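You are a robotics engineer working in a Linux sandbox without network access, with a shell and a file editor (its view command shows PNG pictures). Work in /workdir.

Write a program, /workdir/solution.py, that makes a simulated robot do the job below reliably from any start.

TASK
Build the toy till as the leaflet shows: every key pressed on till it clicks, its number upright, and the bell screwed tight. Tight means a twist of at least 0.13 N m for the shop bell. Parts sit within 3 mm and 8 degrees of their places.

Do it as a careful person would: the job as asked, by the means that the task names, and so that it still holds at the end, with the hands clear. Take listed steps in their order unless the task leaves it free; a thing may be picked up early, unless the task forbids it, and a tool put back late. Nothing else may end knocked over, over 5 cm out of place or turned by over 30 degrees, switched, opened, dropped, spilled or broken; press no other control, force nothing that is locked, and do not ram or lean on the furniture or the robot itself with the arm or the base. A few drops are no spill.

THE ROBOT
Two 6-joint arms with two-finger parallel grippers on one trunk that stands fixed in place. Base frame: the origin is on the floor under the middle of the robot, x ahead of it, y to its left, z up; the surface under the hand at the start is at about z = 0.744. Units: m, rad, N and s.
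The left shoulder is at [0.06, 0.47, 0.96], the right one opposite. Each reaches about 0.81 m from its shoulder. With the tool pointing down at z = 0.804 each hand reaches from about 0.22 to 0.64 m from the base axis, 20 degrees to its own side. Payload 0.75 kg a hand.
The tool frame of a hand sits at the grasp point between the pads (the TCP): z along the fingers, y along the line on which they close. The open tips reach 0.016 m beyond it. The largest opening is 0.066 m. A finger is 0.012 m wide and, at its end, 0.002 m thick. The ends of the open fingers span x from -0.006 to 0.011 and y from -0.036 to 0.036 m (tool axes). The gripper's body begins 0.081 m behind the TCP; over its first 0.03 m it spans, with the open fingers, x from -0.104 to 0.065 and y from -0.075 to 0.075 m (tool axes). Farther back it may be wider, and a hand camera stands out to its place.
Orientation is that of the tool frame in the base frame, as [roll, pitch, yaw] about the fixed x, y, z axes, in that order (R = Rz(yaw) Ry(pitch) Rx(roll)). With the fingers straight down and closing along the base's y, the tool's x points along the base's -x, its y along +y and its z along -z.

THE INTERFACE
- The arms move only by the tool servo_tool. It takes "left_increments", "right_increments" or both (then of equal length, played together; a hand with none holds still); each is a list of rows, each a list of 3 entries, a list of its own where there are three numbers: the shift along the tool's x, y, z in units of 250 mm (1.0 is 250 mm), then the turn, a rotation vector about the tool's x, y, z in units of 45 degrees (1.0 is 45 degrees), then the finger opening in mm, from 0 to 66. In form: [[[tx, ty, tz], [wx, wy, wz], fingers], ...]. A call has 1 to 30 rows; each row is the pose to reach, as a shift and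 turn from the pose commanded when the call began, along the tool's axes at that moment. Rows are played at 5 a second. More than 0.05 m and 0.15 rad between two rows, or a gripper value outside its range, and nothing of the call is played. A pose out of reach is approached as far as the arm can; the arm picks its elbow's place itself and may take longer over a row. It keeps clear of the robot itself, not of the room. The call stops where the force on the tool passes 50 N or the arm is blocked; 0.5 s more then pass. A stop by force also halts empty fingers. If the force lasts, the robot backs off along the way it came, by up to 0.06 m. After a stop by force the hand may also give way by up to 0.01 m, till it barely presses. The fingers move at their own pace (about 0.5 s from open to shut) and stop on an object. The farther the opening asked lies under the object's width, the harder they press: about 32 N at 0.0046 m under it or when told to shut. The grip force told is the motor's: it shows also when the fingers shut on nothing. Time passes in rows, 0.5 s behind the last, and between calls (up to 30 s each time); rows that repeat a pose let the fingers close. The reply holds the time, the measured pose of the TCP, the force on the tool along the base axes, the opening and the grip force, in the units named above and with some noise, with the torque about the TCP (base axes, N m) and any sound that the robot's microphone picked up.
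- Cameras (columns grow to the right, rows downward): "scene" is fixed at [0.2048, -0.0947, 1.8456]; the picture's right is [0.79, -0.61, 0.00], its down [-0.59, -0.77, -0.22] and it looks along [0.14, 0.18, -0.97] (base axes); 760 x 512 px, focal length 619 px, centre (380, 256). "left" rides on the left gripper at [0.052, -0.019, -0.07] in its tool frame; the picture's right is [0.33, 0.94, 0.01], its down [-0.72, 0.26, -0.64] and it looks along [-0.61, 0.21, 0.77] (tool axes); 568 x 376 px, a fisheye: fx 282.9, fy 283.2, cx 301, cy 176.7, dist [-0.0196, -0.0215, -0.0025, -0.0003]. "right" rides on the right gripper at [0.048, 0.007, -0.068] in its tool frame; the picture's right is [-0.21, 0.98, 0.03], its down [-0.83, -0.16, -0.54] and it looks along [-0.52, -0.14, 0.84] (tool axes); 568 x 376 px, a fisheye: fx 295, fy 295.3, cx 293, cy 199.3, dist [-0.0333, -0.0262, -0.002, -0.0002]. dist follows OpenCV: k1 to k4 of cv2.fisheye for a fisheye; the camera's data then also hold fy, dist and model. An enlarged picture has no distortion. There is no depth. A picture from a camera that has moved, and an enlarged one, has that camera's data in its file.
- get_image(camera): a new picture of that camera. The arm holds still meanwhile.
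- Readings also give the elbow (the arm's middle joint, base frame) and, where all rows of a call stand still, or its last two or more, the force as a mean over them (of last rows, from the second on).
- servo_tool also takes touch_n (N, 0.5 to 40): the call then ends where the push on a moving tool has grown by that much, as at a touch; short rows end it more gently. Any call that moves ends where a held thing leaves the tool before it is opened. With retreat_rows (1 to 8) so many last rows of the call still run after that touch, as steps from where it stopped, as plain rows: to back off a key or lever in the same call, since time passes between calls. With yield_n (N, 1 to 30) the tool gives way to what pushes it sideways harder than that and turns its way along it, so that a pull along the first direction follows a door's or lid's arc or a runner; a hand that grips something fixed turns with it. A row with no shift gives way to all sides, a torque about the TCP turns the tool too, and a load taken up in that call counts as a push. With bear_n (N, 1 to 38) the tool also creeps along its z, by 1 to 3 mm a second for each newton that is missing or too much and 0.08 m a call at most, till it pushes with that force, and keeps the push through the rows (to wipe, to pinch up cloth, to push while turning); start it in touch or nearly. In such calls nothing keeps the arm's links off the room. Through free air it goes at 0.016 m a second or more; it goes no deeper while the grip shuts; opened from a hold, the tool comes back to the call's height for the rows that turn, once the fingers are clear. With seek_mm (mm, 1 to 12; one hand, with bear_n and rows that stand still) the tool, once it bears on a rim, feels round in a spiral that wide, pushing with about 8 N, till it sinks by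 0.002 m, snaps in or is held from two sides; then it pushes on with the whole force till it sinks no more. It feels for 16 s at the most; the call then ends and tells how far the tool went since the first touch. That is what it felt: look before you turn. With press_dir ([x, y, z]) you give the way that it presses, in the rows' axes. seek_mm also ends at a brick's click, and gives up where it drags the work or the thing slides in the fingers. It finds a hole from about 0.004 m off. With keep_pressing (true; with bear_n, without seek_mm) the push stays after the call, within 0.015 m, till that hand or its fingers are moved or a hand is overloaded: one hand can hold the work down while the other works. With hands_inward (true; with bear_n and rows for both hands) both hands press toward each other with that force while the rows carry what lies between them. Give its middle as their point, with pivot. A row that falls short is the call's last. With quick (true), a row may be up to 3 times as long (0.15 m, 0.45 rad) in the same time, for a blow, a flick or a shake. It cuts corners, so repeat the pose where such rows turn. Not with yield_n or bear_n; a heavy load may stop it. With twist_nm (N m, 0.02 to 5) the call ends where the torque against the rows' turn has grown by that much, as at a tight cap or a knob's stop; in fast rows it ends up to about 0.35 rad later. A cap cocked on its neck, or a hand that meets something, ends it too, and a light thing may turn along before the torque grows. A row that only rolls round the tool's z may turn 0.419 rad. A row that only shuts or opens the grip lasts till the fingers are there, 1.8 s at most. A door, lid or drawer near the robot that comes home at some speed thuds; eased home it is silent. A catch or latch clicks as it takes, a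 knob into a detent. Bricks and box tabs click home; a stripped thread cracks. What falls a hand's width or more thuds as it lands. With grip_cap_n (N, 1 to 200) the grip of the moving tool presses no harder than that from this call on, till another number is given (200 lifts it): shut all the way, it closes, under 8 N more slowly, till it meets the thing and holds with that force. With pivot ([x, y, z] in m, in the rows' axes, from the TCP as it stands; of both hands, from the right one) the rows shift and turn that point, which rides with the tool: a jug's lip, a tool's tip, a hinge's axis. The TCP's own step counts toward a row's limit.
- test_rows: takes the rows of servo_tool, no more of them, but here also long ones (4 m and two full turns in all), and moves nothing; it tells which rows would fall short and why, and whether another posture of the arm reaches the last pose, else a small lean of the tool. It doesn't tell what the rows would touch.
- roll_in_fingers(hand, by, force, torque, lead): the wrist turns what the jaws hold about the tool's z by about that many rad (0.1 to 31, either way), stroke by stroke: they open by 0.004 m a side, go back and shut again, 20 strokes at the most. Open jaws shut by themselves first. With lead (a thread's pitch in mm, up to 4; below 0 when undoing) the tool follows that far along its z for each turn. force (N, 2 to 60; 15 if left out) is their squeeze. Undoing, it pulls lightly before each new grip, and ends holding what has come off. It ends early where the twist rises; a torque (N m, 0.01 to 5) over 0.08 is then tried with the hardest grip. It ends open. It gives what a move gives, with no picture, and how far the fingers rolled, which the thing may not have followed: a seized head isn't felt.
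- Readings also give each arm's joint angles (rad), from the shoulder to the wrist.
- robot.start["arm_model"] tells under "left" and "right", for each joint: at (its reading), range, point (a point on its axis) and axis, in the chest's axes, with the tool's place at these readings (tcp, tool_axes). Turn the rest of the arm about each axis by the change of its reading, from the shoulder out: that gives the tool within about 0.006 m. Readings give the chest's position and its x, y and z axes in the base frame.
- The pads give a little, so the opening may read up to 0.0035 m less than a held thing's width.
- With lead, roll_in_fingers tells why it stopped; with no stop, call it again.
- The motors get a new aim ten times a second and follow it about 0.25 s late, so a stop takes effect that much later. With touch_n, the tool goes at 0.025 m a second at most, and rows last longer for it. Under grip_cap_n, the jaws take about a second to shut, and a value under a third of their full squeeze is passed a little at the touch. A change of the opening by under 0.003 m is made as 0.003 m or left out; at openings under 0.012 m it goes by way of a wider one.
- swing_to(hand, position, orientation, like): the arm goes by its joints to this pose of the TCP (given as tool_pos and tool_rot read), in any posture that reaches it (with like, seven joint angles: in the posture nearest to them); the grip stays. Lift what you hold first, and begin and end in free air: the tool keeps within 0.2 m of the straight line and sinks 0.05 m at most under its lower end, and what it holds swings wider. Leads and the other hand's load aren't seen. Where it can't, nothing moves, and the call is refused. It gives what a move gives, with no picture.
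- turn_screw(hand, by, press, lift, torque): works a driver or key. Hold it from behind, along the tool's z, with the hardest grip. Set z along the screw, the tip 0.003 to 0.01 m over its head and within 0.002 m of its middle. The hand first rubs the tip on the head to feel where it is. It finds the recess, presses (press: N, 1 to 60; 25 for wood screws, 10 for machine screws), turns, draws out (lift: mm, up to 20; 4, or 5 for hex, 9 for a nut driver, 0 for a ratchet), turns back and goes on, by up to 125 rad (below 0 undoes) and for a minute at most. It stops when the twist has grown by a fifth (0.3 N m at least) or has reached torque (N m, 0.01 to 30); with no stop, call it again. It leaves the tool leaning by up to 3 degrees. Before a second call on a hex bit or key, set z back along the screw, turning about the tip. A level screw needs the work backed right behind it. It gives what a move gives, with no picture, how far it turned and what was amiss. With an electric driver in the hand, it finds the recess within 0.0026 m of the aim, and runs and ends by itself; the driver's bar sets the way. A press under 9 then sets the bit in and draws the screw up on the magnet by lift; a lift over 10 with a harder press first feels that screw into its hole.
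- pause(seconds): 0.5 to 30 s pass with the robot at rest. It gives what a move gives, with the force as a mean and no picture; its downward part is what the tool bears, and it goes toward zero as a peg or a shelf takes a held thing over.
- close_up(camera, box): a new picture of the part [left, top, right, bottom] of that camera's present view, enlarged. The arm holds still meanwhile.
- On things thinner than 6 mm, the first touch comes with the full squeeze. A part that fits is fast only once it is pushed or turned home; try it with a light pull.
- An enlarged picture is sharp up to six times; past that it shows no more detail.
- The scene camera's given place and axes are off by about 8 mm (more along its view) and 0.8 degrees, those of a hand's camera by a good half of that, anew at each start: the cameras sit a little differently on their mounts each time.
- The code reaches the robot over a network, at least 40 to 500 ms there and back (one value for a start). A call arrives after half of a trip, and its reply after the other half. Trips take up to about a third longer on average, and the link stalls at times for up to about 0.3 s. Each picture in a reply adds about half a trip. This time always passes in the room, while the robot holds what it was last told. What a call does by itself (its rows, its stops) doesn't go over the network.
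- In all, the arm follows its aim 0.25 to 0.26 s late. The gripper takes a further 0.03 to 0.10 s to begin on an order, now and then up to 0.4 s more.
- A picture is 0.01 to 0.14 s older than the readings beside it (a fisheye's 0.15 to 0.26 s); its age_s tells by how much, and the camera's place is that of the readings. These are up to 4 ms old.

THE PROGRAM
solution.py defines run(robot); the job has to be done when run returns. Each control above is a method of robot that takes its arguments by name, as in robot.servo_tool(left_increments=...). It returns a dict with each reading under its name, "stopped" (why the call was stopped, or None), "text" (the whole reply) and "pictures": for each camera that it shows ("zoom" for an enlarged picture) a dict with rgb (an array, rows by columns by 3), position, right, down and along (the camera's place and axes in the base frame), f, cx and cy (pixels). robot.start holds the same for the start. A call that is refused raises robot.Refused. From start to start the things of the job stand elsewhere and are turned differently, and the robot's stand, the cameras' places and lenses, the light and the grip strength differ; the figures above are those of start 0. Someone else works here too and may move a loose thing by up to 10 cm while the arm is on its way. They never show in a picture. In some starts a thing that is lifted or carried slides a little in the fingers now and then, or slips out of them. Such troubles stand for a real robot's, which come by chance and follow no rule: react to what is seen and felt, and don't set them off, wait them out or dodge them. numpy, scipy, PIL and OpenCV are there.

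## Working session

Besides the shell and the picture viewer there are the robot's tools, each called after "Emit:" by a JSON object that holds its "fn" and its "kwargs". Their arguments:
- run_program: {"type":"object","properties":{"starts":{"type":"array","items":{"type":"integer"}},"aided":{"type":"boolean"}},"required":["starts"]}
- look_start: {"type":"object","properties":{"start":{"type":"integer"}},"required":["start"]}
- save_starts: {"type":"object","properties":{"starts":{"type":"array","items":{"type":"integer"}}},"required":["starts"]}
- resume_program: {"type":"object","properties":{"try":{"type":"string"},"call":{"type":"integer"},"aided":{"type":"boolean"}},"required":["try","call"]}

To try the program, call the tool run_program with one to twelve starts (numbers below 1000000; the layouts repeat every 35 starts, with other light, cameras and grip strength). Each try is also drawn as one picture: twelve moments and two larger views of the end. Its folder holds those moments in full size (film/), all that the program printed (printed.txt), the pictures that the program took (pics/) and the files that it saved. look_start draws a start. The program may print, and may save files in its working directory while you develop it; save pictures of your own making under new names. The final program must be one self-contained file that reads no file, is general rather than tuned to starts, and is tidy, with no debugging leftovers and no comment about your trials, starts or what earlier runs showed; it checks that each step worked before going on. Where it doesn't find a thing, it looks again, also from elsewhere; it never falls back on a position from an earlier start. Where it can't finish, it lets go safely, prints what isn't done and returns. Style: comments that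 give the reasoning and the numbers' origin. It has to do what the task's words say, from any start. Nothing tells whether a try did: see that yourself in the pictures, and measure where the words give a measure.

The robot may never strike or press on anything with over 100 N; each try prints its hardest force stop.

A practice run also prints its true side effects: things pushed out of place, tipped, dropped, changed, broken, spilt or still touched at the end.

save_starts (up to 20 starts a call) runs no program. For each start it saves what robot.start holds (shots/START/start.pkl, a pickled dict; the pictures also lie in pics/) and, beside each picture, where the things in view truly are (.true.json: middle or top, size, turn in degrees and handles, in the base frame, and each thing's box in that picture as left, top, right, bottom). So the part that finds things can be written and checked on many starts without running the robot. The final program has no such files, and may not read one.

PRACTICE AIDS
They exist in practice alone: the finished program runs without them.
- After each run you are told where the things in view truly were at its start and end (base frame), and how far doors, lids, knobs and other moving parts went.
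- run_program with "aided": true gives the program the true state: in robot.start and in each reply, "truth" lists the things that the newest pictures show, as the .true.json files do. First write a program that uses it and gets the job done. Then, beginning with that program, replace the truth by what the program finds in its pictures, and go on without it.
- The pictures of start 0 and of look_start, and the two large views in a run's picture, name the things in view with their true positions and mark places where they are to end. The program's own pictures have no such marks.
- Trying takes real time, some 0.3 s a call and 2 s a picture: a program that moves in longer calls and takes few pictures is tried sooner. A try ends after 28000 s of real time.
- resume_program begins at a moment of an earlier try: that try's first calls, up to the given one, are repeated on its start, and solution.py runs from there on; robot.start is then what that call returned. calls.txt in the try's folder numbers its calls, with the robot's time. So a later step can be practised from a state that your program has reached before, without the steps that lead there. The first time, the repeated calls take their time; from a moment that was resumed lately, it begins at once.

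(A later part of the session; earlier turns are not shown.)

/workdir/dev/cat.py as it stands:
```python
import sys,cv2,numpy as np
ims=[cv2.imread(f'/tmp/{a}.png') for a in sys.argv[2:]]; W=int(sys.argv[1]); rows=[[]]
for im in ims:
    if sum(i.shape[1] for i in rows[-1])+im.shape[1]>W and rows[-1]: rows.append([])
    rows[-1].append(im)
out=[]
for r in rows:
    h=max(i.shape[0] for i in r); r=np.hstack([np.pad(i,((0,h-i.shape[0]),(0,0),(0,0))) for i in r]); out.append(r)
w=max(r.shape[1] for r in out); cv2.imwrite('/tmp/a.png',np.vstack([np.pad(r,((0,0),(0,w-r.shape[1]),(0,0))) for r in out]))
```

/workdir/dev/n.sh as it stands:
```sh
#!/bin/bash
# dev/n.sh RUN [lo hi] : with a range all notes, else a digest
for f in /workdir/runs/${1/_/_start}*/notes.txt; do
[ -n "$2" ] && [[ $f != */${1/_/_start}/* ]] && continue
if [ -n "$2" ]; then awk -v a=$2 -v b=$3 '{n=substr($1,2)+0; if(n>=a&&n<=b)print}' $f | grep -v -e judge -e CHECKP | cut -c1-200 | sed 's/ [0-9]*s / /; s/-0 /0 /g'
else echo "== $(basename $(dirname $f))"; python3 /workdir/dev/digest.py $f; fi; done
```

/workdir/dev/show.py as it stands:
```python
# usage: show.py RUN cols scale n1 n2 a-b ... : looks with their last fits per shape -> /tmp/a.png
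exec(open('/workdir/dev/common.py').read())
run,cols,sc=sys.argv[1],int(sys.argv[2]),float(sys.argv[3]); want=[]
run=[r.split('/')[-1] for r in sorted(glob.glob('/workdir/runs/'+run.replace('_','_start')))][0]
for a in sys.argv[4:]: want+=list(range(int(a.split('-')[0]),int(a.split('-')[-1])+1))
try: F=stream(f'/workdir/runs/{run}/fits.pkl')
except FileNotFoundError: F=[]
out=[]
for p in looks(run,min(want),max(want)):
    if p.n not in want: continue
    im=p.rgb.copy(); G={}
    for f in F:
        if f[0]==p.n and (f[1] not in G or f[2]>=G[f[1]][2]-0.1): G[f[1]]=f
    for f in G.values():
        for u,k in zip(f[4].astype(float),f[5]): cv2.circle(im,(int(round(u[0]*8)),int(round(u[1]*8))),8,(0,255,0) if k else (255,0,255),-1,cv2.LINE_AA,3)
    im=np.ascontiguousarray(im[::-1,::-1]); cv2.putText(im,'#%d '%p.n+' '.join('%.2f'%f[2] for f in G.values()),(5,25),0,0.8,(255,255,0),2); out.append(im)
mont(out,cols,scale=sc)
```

```bash
cd /workdir; dev/n.sh 028_63 0 10000 | cut -c1-140 | head -70; python3 dev/show.py 027_61 4 0.6 371 383 386 391; cp /tmp/a.png /tmp/1.png;  python3 dev/show.py 027_66 4 0.6 381 398 401 406; cp /tmp/a.png /tmp/2.png; python3 dev/show.py 027_64 4 0.6 226 230 249 263; cp /tmp/a.png /tmp/3.png; python3 dev/cat.py 1400 1 2 3; dev/n.sh 027_64 215 266 | cut -c1-120
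```

```text
#328 till_move [[1.4 <25.8 -6.1 68.1 y-90.0 t157.5> <400.0 20.0 731.3 y180.0 t0.0>] [inf <25.8 -7.4 67.9 y90.0 t180.0> <400.0 20.0 731.3 y18
#331 see_till 0.98 [-0.53 0.16 -0.07 -2 -0.21 -1.7]
#335 go [0 0 20] [-3.8 2.9 1.2] [0.82 -32.1 4.6 2.6 -5.9 4] [3.3 -2.7 -8.1]
#336 go [0 0 20] [-3.8 2.9 1.2] [0.82 -32.1 4.6 2.6 -5.9 4] [2.6 -2.9 -9.2]
#338 go [0 0 40] [-8 6.3 3.6] [0.63 -53 -9.4 6.9 -1.7 7.9] [15.6 -14.7 -14.6]
#339 go [0 0 40] [-8 6.3 3.6] [0.63 -53 -9.4 6.9 -1.7 7.9] [14.5 -15.6 -13]
#341 go [0 0 60] [-9.8 8.2 9.7] [0.38 -70.9 -18.6 6.5 3.6 9.8] [14.3 -14.8 -17.6]
#342 go [0 0 60] [-9.8 8.2 9.7] [0.38 -70.9 -18.6 6.5 3.6 9.8] [14.7 -14.7 -17.2]
#344 go [0 0 80] [-10.5 9.2 20.5] [0.3 -83.1 -24 6.1 3.7 10.4] [17.9 -20.2 -19.8]
#345 go [0 0 80] [-10.5 9.2 20.5] [0.3 -83.1 -24 6.1 3.7 10.4] [18.4 -19.1 -19.4]
#347 till 0.98 <521.1 96.1 751.6 y-83.6 t3.7>
#348   REPLY servo_tool [stopped in row 3 (left hand): the force on the tool passed its limit at 50 N (the readings are from after the stop)
#348 go [-27.1 -12.8 80] [-17.5 7.4 13.3] [-41.6 -142 68.1 29.5 -29.7 -47.4] [-10.8 11.5 -5.3]
#349 go [-27.1 -12.8 80] [-17.2 7.6 13.2] [-42.1 -143 70 29.4 -30.8 -46.2] [-11.6 11.3 -4.7]
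#351   REPLY servo_tool [stopped in row 5 (left hand): the force on the tool passed its limit at 50 N (the readings are from after the stop)
#351 go [-54.2 -25.7 80] [-39 2.1 1.3] [-52.7 -160 55.8 14 -16.7 -33.8] [-12 12.9 0]
#352 go [-54.2 -25.7 80] [-39 2 1.2] [-52.8 -161 57.8 15.1 -18 -34.6] [-12 12.8 0.3]
#354   REPLY servo_tool [stopped in row 6 (left hand): the force on the tool passed its limit at 50 N (the readings are from after the stop)
#354 go [-90.4 -42.8 80] [-75.7 -18.1 1.7] [-47.5 -155 42.5 10.1 -5.5 -29.2] [-9.6 11.5 -1.3]
#355 go [-90.4 -42.8 80] [-75.8 -18.1 1.5] [-47.4 -155 41.8 10 -4.9 -28.9] [-10.7 13.1 0.5]
#357 go [-127 -60 80.1] [-127 -56.5 54.8] [-7.7 -35.8 -12.4 15.5 20.3 -14.4] [8.7 -14.8 -8.1]
#358 go [-127 -60 80.1] [-127 -56.5 54.8] [-7.7 -35.8 -12.4 15.5 20.3 -14.4] [8.6 -14.9 -9.2]
#360 till 0.98 <408.2 24.8 783.2 y-84.7 t2.8>
#361 go [-127 -60 60.1] [-126 -58.3 48.1] [-7.2 -16 -5.9 16 13.8 -19.6] [4.2 -6.5 -4.5]
#362 go [-127 -60 60.1] [-126 -58.3 48.1] [-7.2 -16 -5.9 16 13.8 -19.6] [3.9 -7.3 -6]
#364 go [-127 -60 40.1] [-125 -59.5 38.7] [-7.5 -4.2 6.6 15.3 -0.08 -15.1] [1.5 -1.4 -3.1]
#365 go [-127 -60 40.1] [-125 -59.5 38.7] [-7.5 -4.2 6.6 15.3 -0.08 -15.1] [0.6 -0.5 -3.4]
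#367 go [-127 -60 20.1] [-124 -60 20.2] [-8 -2.1 7.7 16.8 0.87 -18.3] [0.6 -0.8 -2.6]
#368 go [-127 -60 20.1] [-124 -60.1 20.1] [-7.9 -2.6 8.3 16.8 0.72 -18.3] [0.1 -0.3 -2.8]
#370 go [-127 -60 0.06] [-119 -63.7 17] [-8.7 23.4 9.8 -0.13 6.5 -18] [1.1 -1.8 9.1]
#371 go [-127 -60 0.06] [-119 -63.8 17] [-8.8 22.9 10.9 -0.01 6.1 -18.3] [1.1 -1.5 8]
#218 see_again drawer 0.52 [-3 0.98 0 0 0 4.2]
#223 steer 3 [-4.8 -2.3 -11.4]
#224 grip drawer 3.9 4.3 33
#226 see_held drawer 0.97 3.9 [3.2 0.78 2 -3 14.5 -7.2]
#230 see_held drawer 0.89 3.9 [-1.9 -0.42 3.6 -21.5 7.2 -14.3]
#233 plan 3 right 0.27 3.3 <406.5 -37.9 753.7 y-157.4 t180.0> <340.0 -212.0 741.2 y-60.0 t0.0>
#237 see_again 3 0.95 [-0.24 2.5 0 0 0 29.1]
#239 steer 0 [-0.88 3.2 1.1]
#240 grip 3 21.3 22.5 33.3
#242 see_held 3 0.92 21.3 [0.32 -0.1 -1.2 -3.3 0.11 -4.2]
#244 see_held 3 0.9 21.3 [0.1 0.19 -0.12 -0.55 -0.21 -4.9]
#247 plan 4 right 0.22 3.8 <437.7 -73.4 753.7 y-108.0 t180.0> <292.0 -204.0 741.2 y30.0 t0.0>
#249 see_again 4 0.96 [1.4 -0.84 0 0 0 -0.59]
#251 steer 0 [-1.1 1.3 0.65]
#252 grip 4 36.7 22.5 32.9
#252 TROUBLE the fingers shut to 36.7 mm on the key 4
#256 find_till_again 0.99 <562.0 -237.9 733.0 y-87.4 t0.6>
#256 plan 4 right 0.23 3.8 <438.9 -72.3 753.7 y-108.0 t180.0> <292.0 -204.0 741.2 y30.0 t0.0>
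#258 see_again 4 0.96 [-1.3 6.3 0 0 0 0.16]
#258 plan 4 right 0.21 3.8 <432.6 -71.6 753.7 y-108.0 t180.0> <292.0 -204.0 741.2 y30.0 t0.0>
#260 see_again 4 0.94 [0.25 -0.26 0 0 0 -6.6]
#265 steer 3 [-7.1 -5.5 -17.9]
#266 grip 4 0 22.5 24.6
#266 TROUBLE the fingers shut to 0.0 mm on the key 4
```

View /tmp/a.png

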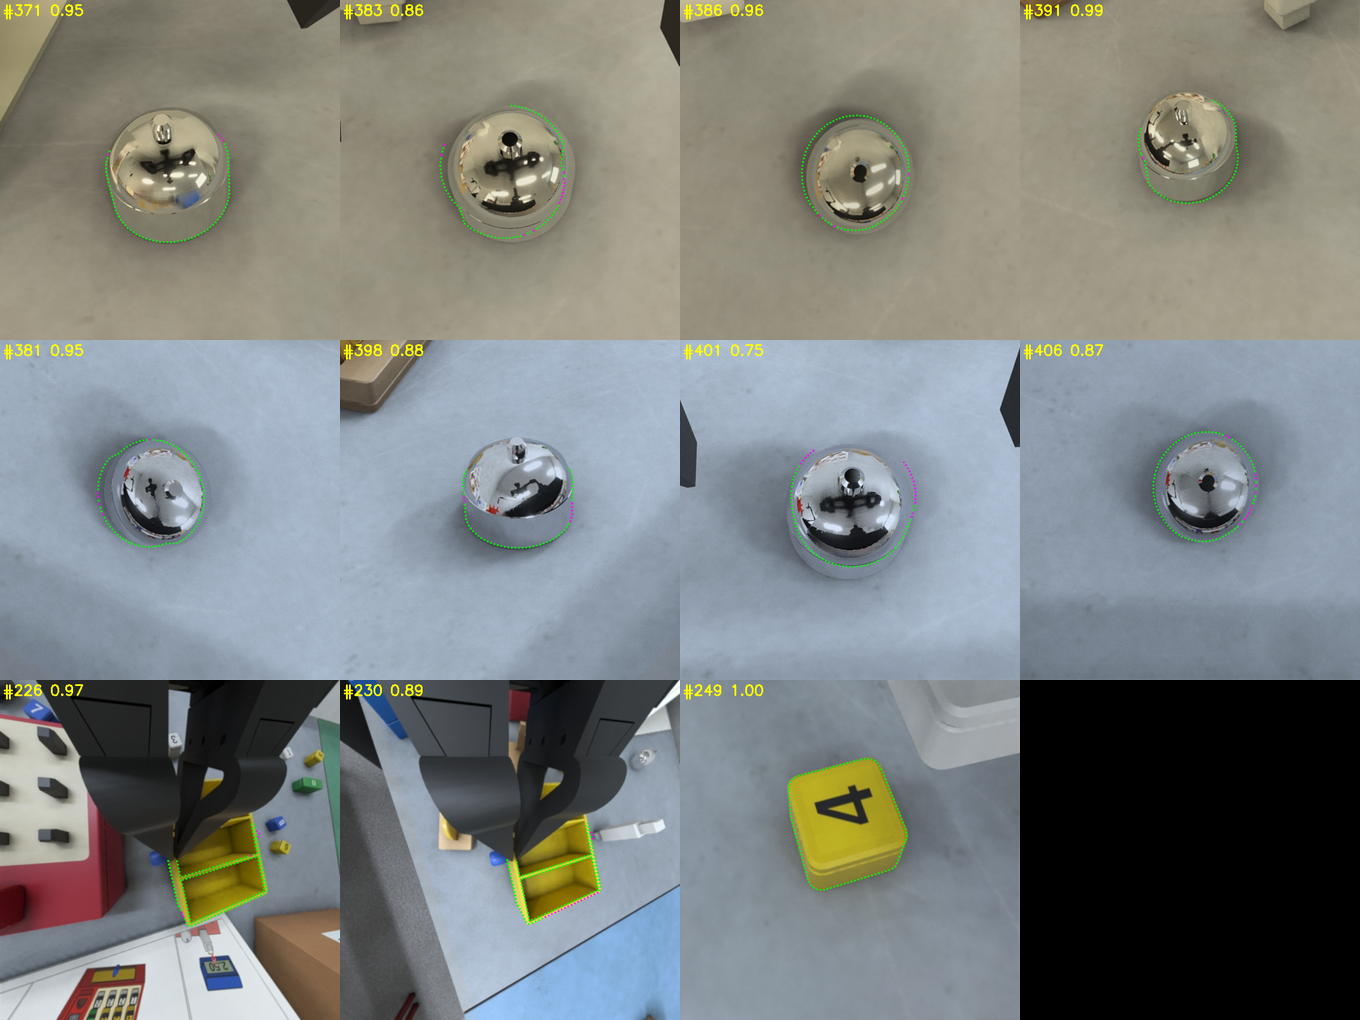

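```bash
cd /workdir && wc -l src/*.py && ls runs | tail -20
```

```text
    96 src/a_head.py
    98 src/b_models.py
   126 src/b_parts.py
   185 src/c_vision.py
   107 src/d_kin.py
   209 src/e_arm.py
   282 src/f_find.py
   284 src/g_cell.py
   167 src/h_plan.py
   260 src/i_hand.py
   289 src/j_build.py
  2103 total
021_start44
022_start44
023_start44
024_start44
025_start10
025_start30
025_start40
025_start44
025_start50
025_start57
026_start40
027_start60
027_start61
027_start62
027_start63
027_start64
027_start65
027_start66
027_start67
028_start63
```

```bash
cd /workdir && cat src/i_hand.py
```

```text
# ---------------------------------------------------------------- taking and setting down

HOVER = 0.05                                         # over a grasp; the post's top is 36 mm over the fingertips


class Handler(Planner):
    """Takes parts up and sets them down, looking before and after."""

    def see_again(self, arm, part):
        """Looks whether a part still lies as it did, within a few mm, and notes how it lies now."""
        was, rack = part.pose, self.parts["rack"]
        if part.on is rack:
            pic = arm.look(apply(rack.pose, rack.points * [1.2, 1.8, 3]))
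            others = self.hiding(pic, [rack] + [coin for coin in self.pieces if coin.on is rack])
            T, share = settle_lying(pic, rack, rack.pose, others, 8 * MM)
            if share > 0.6:
                self.put(rack, T)
            score, T = next(((s, P) for coin, s, P in coins_in_rack(pic, self.parts, T, others) if coin is part), (0, None))
        else:
            pic = arm.look_at(apply(was, part.middle), part.radius + 0.02)
            others = self.hiding(pic, [part])
            score, T = judge(pic, part, *settle_lying(pic, part, was, others, 8 * MM), others, True)
        note("see_again", part.name, score, T if T is None else step_to(was, T) * 1e3)
        if score == 0:
            self.find(part, was[:3, 3])
            return False
        part.pose = T
        return np.all(np.abs(step_to(was, T)) < [6 * MM] * 3 + [0.15] * 3)

    def built(self):
        """The solids of the till and of the parts on it, in the till's frame."""
        return self.till.solids + [solid.moved(inv(self.till.pose) @ part.pose, part.name in STEMS)
                                   for part in self.pieces if part.on is self.till for solid in part.solids]

    def see_till(self, arm, reach=8 * MM):
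        """Measures the till from where the hand is."""
        till = self.till
        pic = arm.look(apply(till.pose, TILL[0].points * self.scale * 1.15))
        others = self.hiding(pic, [till] + [part for part in self.pieces if part.on is till]) + self.in_hand(arm)
        T, share = settle(pic, self.built(), till.pose, others, reach)
        if share < 0.75:
            T, share = max((T, share), settle(pic, self.built(), till.pose, others, 0.025), key=lambda f: f[1])
        note("see_till", share, step_to(till.pose, T) * 1e3)
        if share < 0.6:
            raise Trouble("the till is not seen where it was")
        self.put(till, T)

    def find_till_again(self):
        """Looks for the till from above, wherever about its last place it may now stand."""
        till = self.till
        for spin, arm in itertools.product((0, 60 * DEG), sorted(self.arms.values(), key=lambda a: a.hand != self.busy)):
            if self.view_from(arm, till.pose[:3, 3], 0.38, spin):
                pic = arm.look_at(till.pose[:3, 3], 0.27)
                T, share = settle(pic, self.built(), till.pose, pic.fingers, 0.012)
                if share < 0.8:
                    fit = find_till(pic, self.table, self.built())
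                    if fit.share > share:
                        T, share = settle(pic, self.built(), levelled(pic.pose @ fit.T, self.table), pic.fingers, 8 * MM)
                note("find_till_again", share, T)
                if share > 0.7:
                    return self.put(till, T)
        raise Trouble("the till is not to be seen")

    @staticmethod
    def in_hand(arm):
        return [(arm.part.solids, inv(arm.chain.mount) @ arm.held)] if arm.part else []

    def see_held(self, arm):
        """Measures how the part sits in the fingers. Between the pads it can only slide and swivel.

        An outline tells a swivel poorly, so one is believed only where it fits much better than none.
        """
        part = arm.part
        if not arm.holding:
            raise Trouble(f"the {part} has slipped out of the fingers")
        if part.name == "bell":                      # it mirrors the fingers, and shows no outline between them
            return
        pic = arm.look(apply(arm.tool @ arm.held, part.middle + (part.points - part.middle) * (1 + 0.012 / part.radius)))

        def fitted(swivel, play, reach):
            held = pose(FINGERTIP - Ry(swivel) @ FINGERTIP, Ry(swivel)) @ arm.held
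            prior = belief([4 * MM, 0.7 * MM, 2 * MM, 0.005, play, 0.02], held)
            rough = fit_shape(pic, part.solids, inv(arm.chain.mount) @ held, prior, reach, pic.fingers, reach / 14)
            return fit_shape(pic, part.solids, rough.T, prior, MM, pic.fingers, 0.2 * MM)

        best = fitted(0, 0.003, 4 * MM)
        if best.share < 0.8:
            rival = max([fitted(0, 0.003, 0.012)] + [fitted(a, 0.12, 9 * MM) for a in (0, -0.25, 0.25, -0.5, 0.5)], key=lambda f: round(f.share, 1))
            best = rival if rival.share > best.share + 0.12 else best
        note("see_held", part.name, best.share, arm.gap * 1e3, best.share and step_to(np.eye(4), arm.chain.mount @ best.T @ inv(arm.held)) * 1e3)
        if best.share > 0.55:
            arm.held = arm.chain.mount @ best.T

    def steer(self, arm, T, within, way=Z, tries=3):
        """Trims the tool till the fingertips are near where T has them; along way, a third counts.

        Each order lands about 1 mm off at random, so this is a matter of trying again.
        """
        for k in range(tries + 1):
            miss = apply(T, FINGERTIP) - apply(arm.tool, FINGERTIP)
            if norm(miss - 2 / 3 * (miss @ way) * way) < within or k == tries:
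                break
            arm.trim(T)
        note("steer", k, miss * 1e3)

    def take(self, arm, part, width, tool):
        """From the hover over a part: down, grip, and up again."""
        others = self.obstacles(part)[:1]
        ways = width + 2 * LEEWAY * np.array([2.4, 2, 1.5, 1])
        arm.grip(ways[np.argmin(self.crowding(arm, np.array([tool] * 4), ways + 4 * MM, others) * [1, 1, 1, 0] > 0)])
        arm.check(arm.line(raised(tool, 0.5 * MM), 0.08))
        self.steer(arm, tool, 2 * MM, tool[:3, 1])
        arm.check(arm.grip(0, 2))
        note("grip", part.name, arm.gap * 1e3, width * 1e3, arm.reply[arm.hand + "_grip_force"])
        if abs(arm.gap - width) > 4.5 * MM:
            raise Trouble(f"the fingers shut to {arm.gap / MM:.1f} mm on the {part}")
        grasps = (part.twins[:, None] @ part.grasps).reshape(-1, 4, 4)
        found = inv(part.pose) @ arm.tool
        grasp = grasps[np.argmin(np.sum((grasps - found) ** 2 * [1, 1, 1, 1e3], (1, 2)))]
        arm.part, arm.held, arm.span = part, inv(nudge(grasp, step_to(grasp, found) * [1, 0, 1, 0, 1, 0])), arm.gap
        part.pose = part.on = None
        arm.rise(0.045, learn=part is not self.till)

    def let_go(self, arm, T, leeway=LEEWAY):
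        """Opens the fingers a little, with the part at rest at pose T, and draws the hand up."""
        arm.part.pose, arm.part = T, None
        arm.grip(arm.gap + 2 * leeway + MM, 2)
        arm.rise(HOVER, 0.1)

    def tool_for(self, arm, T, seating=False):
        """The tool's pose that has the held part at pose T, or at a twin of it."""
        cost, tools = self.holds(arm, arm.part, T[None], self.obstacles(arm.part, 10.0), seating,
                                 (inv(arm.held)[None], np.array([arm.gap])))
        if np.isinf(cost[0, 0]):
            raise Trouble(f"the {arm.part} has turned in the fingers")
        return tools[0, 0]

    def set_down(self, arm, T):
        self.travel(arm, raised(self.tool_for(arm, T), 0.03))
        self.see_held(arm)
        arm.check(arm.line(self.tool_for(arm, T), 0.05, learn=False))
        self.let_go(arm, T)

    def put_aside(self, arm):
        """Lays the held part on free table: upright if the hand can, else as it hangs in the fingers."""
        part, grasp = arm.part, (inv(arm.held)[None], np.array([arm.gap]))
        obstacles = self.obstacles(part, 10.0)
        for R in (part.rests[0][0][:3, :3], (arm.tool @ arm.held)[:3, :3]):
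            poses = self.lying(part, R)
            cost = self.holds(arm, part, poses, obstacles, grasps=grasp)[0][:, 0] if len(poses) else [np.inf]
            if np.isfinite(np.min(cost)):
                return self.set_down(arm, poses[np.argmin(cost)])
        raise Trouble(f"there is no place to lay the {part} down")

    def fetch(self, part, park=False):
        """Gets the part into a hand that can seat it; or, to park it, onto free table."""
        for _ in range(8):
            arm, width, tool, stopover = self.plan(part, park)
            grasp, arm.opening = inv(part.pose) @ tool, OPEN
            self.travel(arm, raised(tool, HOVER))
            if self.see_again(arm, part):
                self.take(arm, part, width, part.pose @ grasp)
                self.see_held(arm)
                if stopover is None:
                    return arm
                self.set_down(arm, stopover)
                if park:
                    return arm
        raise Trouble(f"the {part} could not be taken")

    def in_the_way(self, part):
        corners = self.footprint(np.eye(4), 0.01)
        corners[:, 1] = corners[:, 1].clip(-0.1 if part.name == "drawer" else -1)
        return overlap(corners, apply(inv(self.site) @ part.pose, part.points))

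    def clear_site(self):
        """Parks what lies on the till's site; then makes sure that nothing near it has been moved onto it meanwhile."""
        for _ in range(3):
            for part in sorted(filter(self.in_the_way, self.pieces), key=lambda p: -p.pose[1, 3]):
                self.fetch(part, park=True)
            for part in sorted(self.pieces, key=lambda p: p.pose[1, 3]):
                arm = self.nearest_arm(part.pose[:3, 3])
                if overlap(self.footprint(self.site, 0.1), apply(part.pose, part.points)) and self.view_from(arm, part.pose[:3, 3], 0.24):
                    self.see_again(arm, part)
            if not any(map(self.in_the_way, self.pieces)):
                return
        raise Trouble("the till's site can't be cleared")

    def till_move(self, sites, costs):
        """The arm, grasp and site by which the till is best carried to one of these sites."""
        till, obstacles, best = self.till, self.obstacles(self.till), []
        off_centre = 60 * norm(apply(np.eye(4), till.grasps[:, :3, 3] + till.grasps[:, :3, :3] @ FINGERTIP)[:, :2]
                               * (1 - np.abs(till.grasps[:, :2, 1])))
        for arm in self.arms.values():
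            cost = self.holds(arm, till, np.array([till.pose, *sites]), obstacles)[0]
            cost = cost[0] + cost[1:] + off_centre + np.reshape(costs, (-1, 1))
            site, grasp = np.unravel_index(cost.argmin(), cost.shape)
            best.append((cost.min(), arm, grasp, sites[site]))
        note("till_move", [(b[0], till.grasps[b[2]], b[3]) for b in best])
        return min(best, key=lambda b: b[0])

    def bring_till(self):
        """Clears a site that both hands reach, and carries the till there by a key's stem."""
        till = self.till
        if self.site is None:
            self.site = self.till_move(*self.sites())[3]
        self.clear_site()
        checkpoint(self, "parked")
        cost, arm, k, _ = self.till_move([self.site], 0)
        if np.isinf(cost):
            self.site = None
            raise Trouble("no hand can carry the till")
        grasp, arm.opening = till.grasps[k], OPEN
        self.travel(arm, raised(till.pose @ grasp, HOVER))
        self.see_till(arm)
        unturned, swept = pose(self.site[:3, 3], till.pose[:3, :3]), [apply(T, circle(till.radius, 0)) for T in (till.pose, self.site)]
        passed = np.maximum(self.heights([till]), self.clutter)[stamp(np.zeros(GRID, np.uint8), np.vstack(swept), 1) > 0]
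        lift = np.clip(passed.max() - self.table + 0.025, 0.04, 0.085)
        self.take(arm, till, till.widths[k], till.pose @ grasp)
        for T in (unturned, self.site):
            self.travel(arm, raised(T @ grasp, lift), 0.08)
        arm.check(arm.line(self.site @ grasp, 0.04, learn=False))
        self.let_go(arm, self.site)
        arm.grip(OPEN)
        self.see_till(arm, 0.02)
        if np.any(np.abs(step_to(self.site, till.pose)) > [0.015] * 3 + [0.15] * 3):
            raise Trouble("the till has not come to its site")

    def recover(self):
        """After a trouble: empties the hands, draws them up, and finds out anew where the things are."""
        dropped = {}
        for arm in sorted(self.arms.values(), key=lambda a: a.hand != self.busy):
            part = arm.part
            if part is self.till:
                T = levelled(arm.tool @ arm.held, self.table)
                if arm.holding:
                    arm.follow([[arm.near(T @ inv(arm.held))]], 0.04, False)
                self.let_go(arm, T)
            elif arm.holding:
                self.withdraw(arm)
                self.see_held(arm)
                self.put_aside(arm)
            elif arm.hand == self.busy:
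                if part:
                    dropped[part], arm.part = arm.tool[:3, 3], None
                arm.grip(max(arm.opening, arm.gap + LEEWAY))
                arm.rise(HOVER * (arm.tool[2, 3] < self.table + 0.2))
        self.find_till_again()
        for part in self.pieces:
            if part.pose is None:
                self.find(part, dropped.get(part, self.till.pose[:3, 3]))

    def withdraw(self, arm):
        """Draws the held part out of its seat, if it is in it."""
        x, y, z = (inv(self.seat_of(arm.part)) @ arm.tool @ arm.held)[:3, 3]
        if arm.part.name == "drawer" and abs(x) < 0.02 and y > -0.07 and z < 0.01:
            arm.check(arm.line(shifted(arm.tool, (-0.075 - y) * self.till.pose[:3, 1]), 0.04, learn=False))
        arm.rise(0.03)
```

```bash
cd /workdir && cat src/j_build.py
```

```text
# ---------------------------------------------------------------- building

# How far (mm) each part goes from its first touch to where the hand leaves it.
DEPTHS = {**dict.fromkeys(STEMS, 10.2), **dict.fromkeys(SLOTS, 11.5), "drawer": 50, "bell": 7.6, "roll": 25, "post": 13, "display": 15.5}
PRESSES = (10, 18, 27, 36)                           # N; push fits need up to 32
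HOME = 1.6 * MM                                      # a part that stands out less is in place: about half of the 3 mm allowed
WOUND = -2.7                                         # a stroke on the bell turns the wrist from here to the opposite angle
TIGHT = 0.13 + 0.07                                  # the twist asked for, and a margin for the noise of its reading
DOME = lathed("grey", [(17.3 * np.cos(a), 5.5 + 9.3 * np.sin(a)) for a in np.linspace(0, 1.4, 6)])


class Builder(Handler):
    """The leaflet's steps."""

    def way_out(self, part):
        return self.till.pose[:3, :3] @ (-Y if part.name == "drawer" else Z)

    def standing_out(self, arm):
        """How far the held part is out of its seat."""
        return (arm.tool @ arm.held - self.seat_of(arm.part))[:3, 3] @ self.way_out(arm.part)

    def seat_tool(self, arm, out=0.0):
        """The tool's pose with the held part so far out of its seat. The drawer is aimed at the middle of its 2.5 mm of headroom."""
        tool = self.tool_for(arm, self.seat_of(arm.part), True)
        return shifted(tool, out * self.way_out(arm.part) + Z * 1.2 * MM * (arm.part.name == "drawer" and out > 0.03))

    def line_up(self, arm, depth, offset):
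        """Brings the held part to 3 mm before its seat, measuring both with the one camera."""
        self.see_till(arm)
        self.see_held(arm)
        arm.check(arm.line(shifted(self.seat_tool(arm, depth + 3.5 * MM), offset), 0.05))
        self.see_till(arm, 2 * MM)
        self.steer(arm, shifted(self.seat_tool(arm, depth + 3 * MM), offset), 0.9 * MM, self.way_out(arm.part), 4)

    def slide_in(self, arm, force):
        """Moves the held part into its seat and presses with this force. Tells how far it still stands out."""
        arm.check(arm.line(self.seat_tool(arm), 0.02, push=-force * self.way_out(arm.part)))
        note("slide_in", arm.part.name, force, inv(self.seat_of(arm.part)) @ arm.tool @ arm.held)
        return self.standing_out(arm)

    def feed_drawer(self, arm, depth):
        """Slides the drawer in by stages. Where it catches, the light till goes along, and the camera sees that."""
        for out in (depth - 9 * MM, 0.02, 0):
            arm.check(arm.line(self.seat_tool(arm, out), 0.025, learn=False))
            self.see_till(arm, 0.012)
            self.see_held(arm)
            note("feed", inv(self.seat_of(arm.part)) @ arm.tool @ arm.held)
            if self.standing_out(arm) > out + (4 * MM if out > 0.03 else 0.012):
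                break

    def enter(self, arm):
        """Gets the held part at least half way into its seat. Where it meets the rim, aims again, at last a little to each side."""
        part = arm.part
        depth, out = DEPTHS[part.name] * MM * self.scale, self.way_out(part)
        self.travel(arm, self.seat_tool(arm, depth + 0.022))
        # The seats guide a part in from 1.7 mm off. How it sits is least sure along the pads, so that way comes first.
        for along, across in [(0, 0), (0, 0), (2, 0), (-2, 0), (0, 1.5), (0, -1.5), (4, 0), (-4, 0)]:
            self.line_up(arm, depth, (along * np.cross(out, arm.tool[:3, 1]) + across * arm.tool[:3, 1]) * MM)
            if part.name == "drawer":
                self.feed_drawer(arm, depth)
            elif depth / 2 < self.slide_in(arm, 2) < depth - 2 * MM:
                self.slide_in(arm, 8)
            if self.standing_out(arm) < depth / 2:
                return
            arm.check(arm.line(shifted(arm.tool, (depth + 0.015 - self.standing_out(arm)) * out), 0.05))
        raise Trouble(f"the {part} doesn't go into its seat")

    def place(self, part):
        """Takes a part to its seat, presses it in if it is a push fit, and lets go."""
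        arm = self.fetch(part)
        checkpoint(self, "held " + part.name)
        arm.heard = ""
        self.enter(arm)
        for force in PRESSES if part.name in (*STEMS, "post", "display") else ():
            if "snap" in arm.heard or (self.slide_in(arm, force) < MM and part.name not in STEMS):
                break
        part.clicked = "snap" in arm.heard
        part.on = self.till
        self.let_go(arm, self.seat_of(part), 3 * MM)
        arm.grip(OPEN)

    def proud(self, arm, part):
        """How far a part on the till stands out of its place, the one way in which its seat leaves it free; infinite if it isn't seen."""
        self.see_till(arm)
        place, way = self.till.pose @ part.place, self.way_out(part)
        pic = arm.look_at(apply(part.pose, part.middle), part.radius + 0.02)
        solids, others, outs = part.solids, self.hiding(pic, [part]), (0, 3, 6, 10)
        if part.name == "bell":                      # its skirt mirrors the deck, so only the dome shows
            solids, outs = [DOME.resized(self.scale)], (0, 2, 4, 6, 8)
        if part.name == "drawer":                    # and of the shut drawer, only the knob
            solids, outs = part.solids[3:4], range(0, 90, 4)
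        spread = 4 * MM * np.abs(way @ place[:3, :3]) + 0.3 * MM + X * 1.5 * MM * (part.name in ("roll", "drawer"))
        fit = max((fit_shape(pic, solids, inv(pic.pose) @ shifted(place, out * MM * way), belief([*spread, 0.02, 0.02, 0.03]),
                             0.7 * MM, others, 0.3 * MM) for out in outs), key=lambda f: f.share)
        note("proud", part.name, fit.share, inv(place) @ pic.pose @ fit.T)
        if fit.share < 0.7:
            return np.inf
        part.pose = pic.pose @ fit.T
        return (part.pose - place)[:3, 3] @ way

    def measure(self, part):
        """proud, from where the hand is or else from other sides; a doubtful case gets a second view."""
        outs = [self.proud(self.arms[self.busy], part)]
        for spin, side in ((0, 0), (70, 20), (-70, -20), (150, 0)):
            point = apply(part.pose, part.middle - Y * 0.06 * (part.name == "drawer"))
            arm = self.nearest_arm(point)
            if np.isfinite(outs).sum() < 1 + (HOME < min(outs) < 2 * HOME) and self.view_from(arm, point, 0.22, spin * DEG, side * DEG, 20 * DEG):
                outs.append(self.proud(arm, part))
        if np.isinf(min(outs)):
            part.lose()
            raise Trouble(f"the {part} is not seen in its seat")
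        return min(outs)

    def poke(self, part, point, poses):
        """The arm, and its tool's pose in the part's frame, that best has shut fingertips at a point of the part."""
        turned = [Rx(a * DEG) @ Ry(b * DEG) @ Rz(c * 90 * DEG) @ DOWN for a in range(-24, 33, 8) for b in range(-24, 25, 8) for c in range(4)]
        tools = np.array([pose(np.array(point) * MM * self.scale - R @ FINGERTIP, R) for R in turned])
        costs = np.array([self.holds(arm, part, np.array(poses), self.obstacles(part), True, (tools, np.full(len(tools), -LEEWAY)))[0].sum(0)
                          for arm in self.arms.values()])
        k, best = np.unravel_index(costs.argmin(), costs.shape)
        note("poke", HANDS[k], costs.min(), tools[best])
        if np.isinf(costs.min()):
            raise Trouble(f"no hand reaches the {part}")
        arm = self.arms[HANDS[k]]
        return arm, inv(poses[0]) @ self.holds(arm, part, poses[0][None], [], True, (tools[best][None], np.zeros(1)))[1][0, 0]

    def push_home(self, part, force):
        """Pushes with shut fingertips: on the drawer's knob till the till itself gives way by some mm; else on the part's top."""
        drawer = part.name == "drawer"
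        point = (0, -82, 12) if drawer else (0, 0, part.points[:, 2].max() / MM / self.scale)
        arm, tool = self.poke(part, point, [part.pose, self.till.pose @ part.place])
        before = 0.012 * self.way_out(part)
        arm.opening, arm.heard = OPEN, ""
        self.travel(arm, shifted(part.pose @ tool, before + 0.04 * Z))
        self.see_till(arm)
        arm.grip(0)
        arm.check(arm.line(shifted(part.pose @ tool, before), 0.06))
        home = self.till.pose @ part.place @ tool
        if drawer:
            arm.check(arm.line(shifted(home, -0.4 * before), 0.03, learn=False))
        else:
            arm.check(arm.line(home, 0.02, push=-force * Z))
        part.clicked |= "snap" in arm.heard
        arm.check(arm.line(shifted(arm.tool, before), 0.05))
        arm.rise(HOVER)
        arm.grip(OPEN)

    @staticmethod
    def bear(arm, force):
        """Presses down with about this force from where the tool is; with 0, rests there."""
        beyond = arm.beyond(-force * Z)
        arm.check(arm.play([arm.q + arm.lead(arm.q, np.clip(beyond / 0.002, -1, 1)) + beyond] * 2))

    @staticmethod
    def twist(arm, by, step, **options):
        """Rolls the wrist clockwise, so much a row. Tells why it was stopped, if it was, and the twist then read."""
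        stopped = arm.play([arm.aim + np.eye(6)[5] * angle for angle in np.r_[np.arange(step, by, step), by, by]], **options)
        return stopped, arm.reply[arm.hand + "_wrist_torque"][2]

    def stroke(self, arm, idle):
        """Turns the gripped bell through the wrist's range, noting the idle twists. Tells whether it met its seat."""
        self.bear(arm, 4)
        for _ in range(6):
            stopped, twist = self.twist(arm, -WOUND / 3, 0.1, twist_nm=0.12)
            if stopped or twist > np.median(idle) + 0.16:
                return True
            idle.append(twist)
        return False

    def tighten(self, arm, idle):
        """Twists the seated bell on by small steps, bearing down so that the till's feet hold. Tells the twist reached."""
        self.bear(arm, 12)
        most = 0.0
        for _ in range(40):                          # at 20 N m a rad, a step adds 0.1 N m at the most
            twists = [self.twist(arm, 0.005, 0.005)[1]] + [self.robot.pause(seconds=0.5)[arm.hand + "_wrist_torque"][2] for _ in range(2)]
            most = max(most, np.mean(twists) - idle)
            note("tighten", twists, idle)
            if most > TIGHT:
                break
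        return most

    def screw_bell(self, bell):
        """Screws the bell down, stroke by stroke. The twist read while it runs freely is the wrist's own friction."""
        self.measure(bell)
        costs, tools = zip(*[self.holds(arm, bell, bell.pose[None], [], True) for arm in self.arms.values()])
        k, _, best = np.unravel_index(np.argmin(costs), np.shape(costs))
        if np.isinf(np.min(costs)):
            raise Trouble("no hand reaches the bell")
        arm, grasp, idle = self.arms[HANDS[k]], inv(bell.pose) @ tools[k][0, best], [0.1]

        def wound_back(height):
            upright = levelled(self.till.pose @ bell.place, (self.till.pose @ bell.place)[2, 3] + height)
            return arm.chain.fk(np.r_[arm.near(upright @ grasp)[:5], WOUND])

        arm.opening = bell.widths[0] + 0.014
        self.travel(arm, wound_back(0.03))
        for _ in range(12):                          # the thread has four turns, which take five strokes
            height = self.proud(arm, bell)
            if np.isinf(height):
                raise Trouble("the bell is not seen on its stud")
            arm.check(arm.line(wound_back(height), 0.05))
            self.steer(arm, wound_back(height), 0.8 * MM)
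            arm.check(arm.grip(0, 2))
            twist = self.stroke(arm, idle) and self.tighten(arm, np.median(idle))
            self.bear(arm, 0)
            arm.grip(bell.widths[0] + 0.014, 2)
            if twist > TIGHT:
                arm.rise(HOVER)
                if self.measure(bell) > HOME:
                    raise Trouble("the bell binds before it is down")
                bell.clicked = True
                return print(f"bell: tightened with {twist:.2f} N m")
            if not arm.aim_known:
                arm.rise(0.03)
                self.travel(arm, wound_back(0.03))
            arm.check(arm.follow([[np.r_[arm.angles[:5], WOUND]]]))
        raise Trouble("the bell doesn't get tight")

    def fit(self, part):
        """One step of the leaflet, from whatever state an earlier attempt has left."""
        if part.on is not self.till:
            self.place(part)
        if part.name == "bell" and not part.clicked:
            self.screw_bell(part)
        for force in (*PRESSES[1:], None):
            out = self.measure(part)
            home = out < HOME * (2 if part.name in SLOTS else 1)          # a coin that leans in its slot seems higher
            if home and (part.clicked or part.name not in STEMS):
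                return
            if force:
                self.push_home(part, force if part.name in (*STEMS, "post", "display") else 3)
        raise Trouble(f"the {part} " + ("has not clicked" if home else f"stands out by {out / MM:.1f} mm"))

    def inspect(self, part):
        point = apply(part.pose, part.middle - Y * 0.06 * (part.name == "drawer"))
        self.view_from(self.nearest_arm(point), point, 0.22, 0, 0, 20 * DEG)
        self.fit(part)

    def persist(self, step, *arguments):
        """Does a step; after a trouble, sorts things out and tries again."""
        for attempt in range(7):
            try:
                if attempt:
                    self.recover()
                return step(*arguments)
            except (Trouble, self.robot.Refused) as trouble:
                note("TROUBLE", trouble)
                print(trouble)
        raise Trouble("that step failed seven times")

    def build(self):
        self.measure_up()
        self.survey()
        self.persist(self.bring_till)
        for part in self.pieces:
            checkpoint(self, "before " + part.name)
            self.persist(self.fit, part)
            part.done = True
        checkpoint(self, "built")
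        for part in self.pieces:                     # what has no catch may have been knocked since it went in
            if not part.clicked:
                part.done = False
                self.persist(self.inspect, part)
                part.done = True

    def retire(self):
        """Lays down what is still held, and folds both arms away."""
        for arm in sorted(self.arms.values(), key=lambda a: a.hand != self.busy):
            try:
                if arm.part:
                    self.recover()
                if arm.hand == self.busy:
                    arm.grip(max(arm.opening, arm.gap + LEEWAY))
                    self.travel(arm, arm.chain.fk(REST))
            except (Trouble, self.robot.Refused) as trouble:
                print(trouble)


def run(robot):
    builder = Builder(robot)
    try:
        builder.build()
        print("The till is built.")
    except (Trouble, robot.Refused) as trouble:
        print(f"Stopped: {trouble}. Not done:", ", ".join(str(part) for part in builder.pieces if not part.done) or "all of it")
    finally:
        builder.retire()
```

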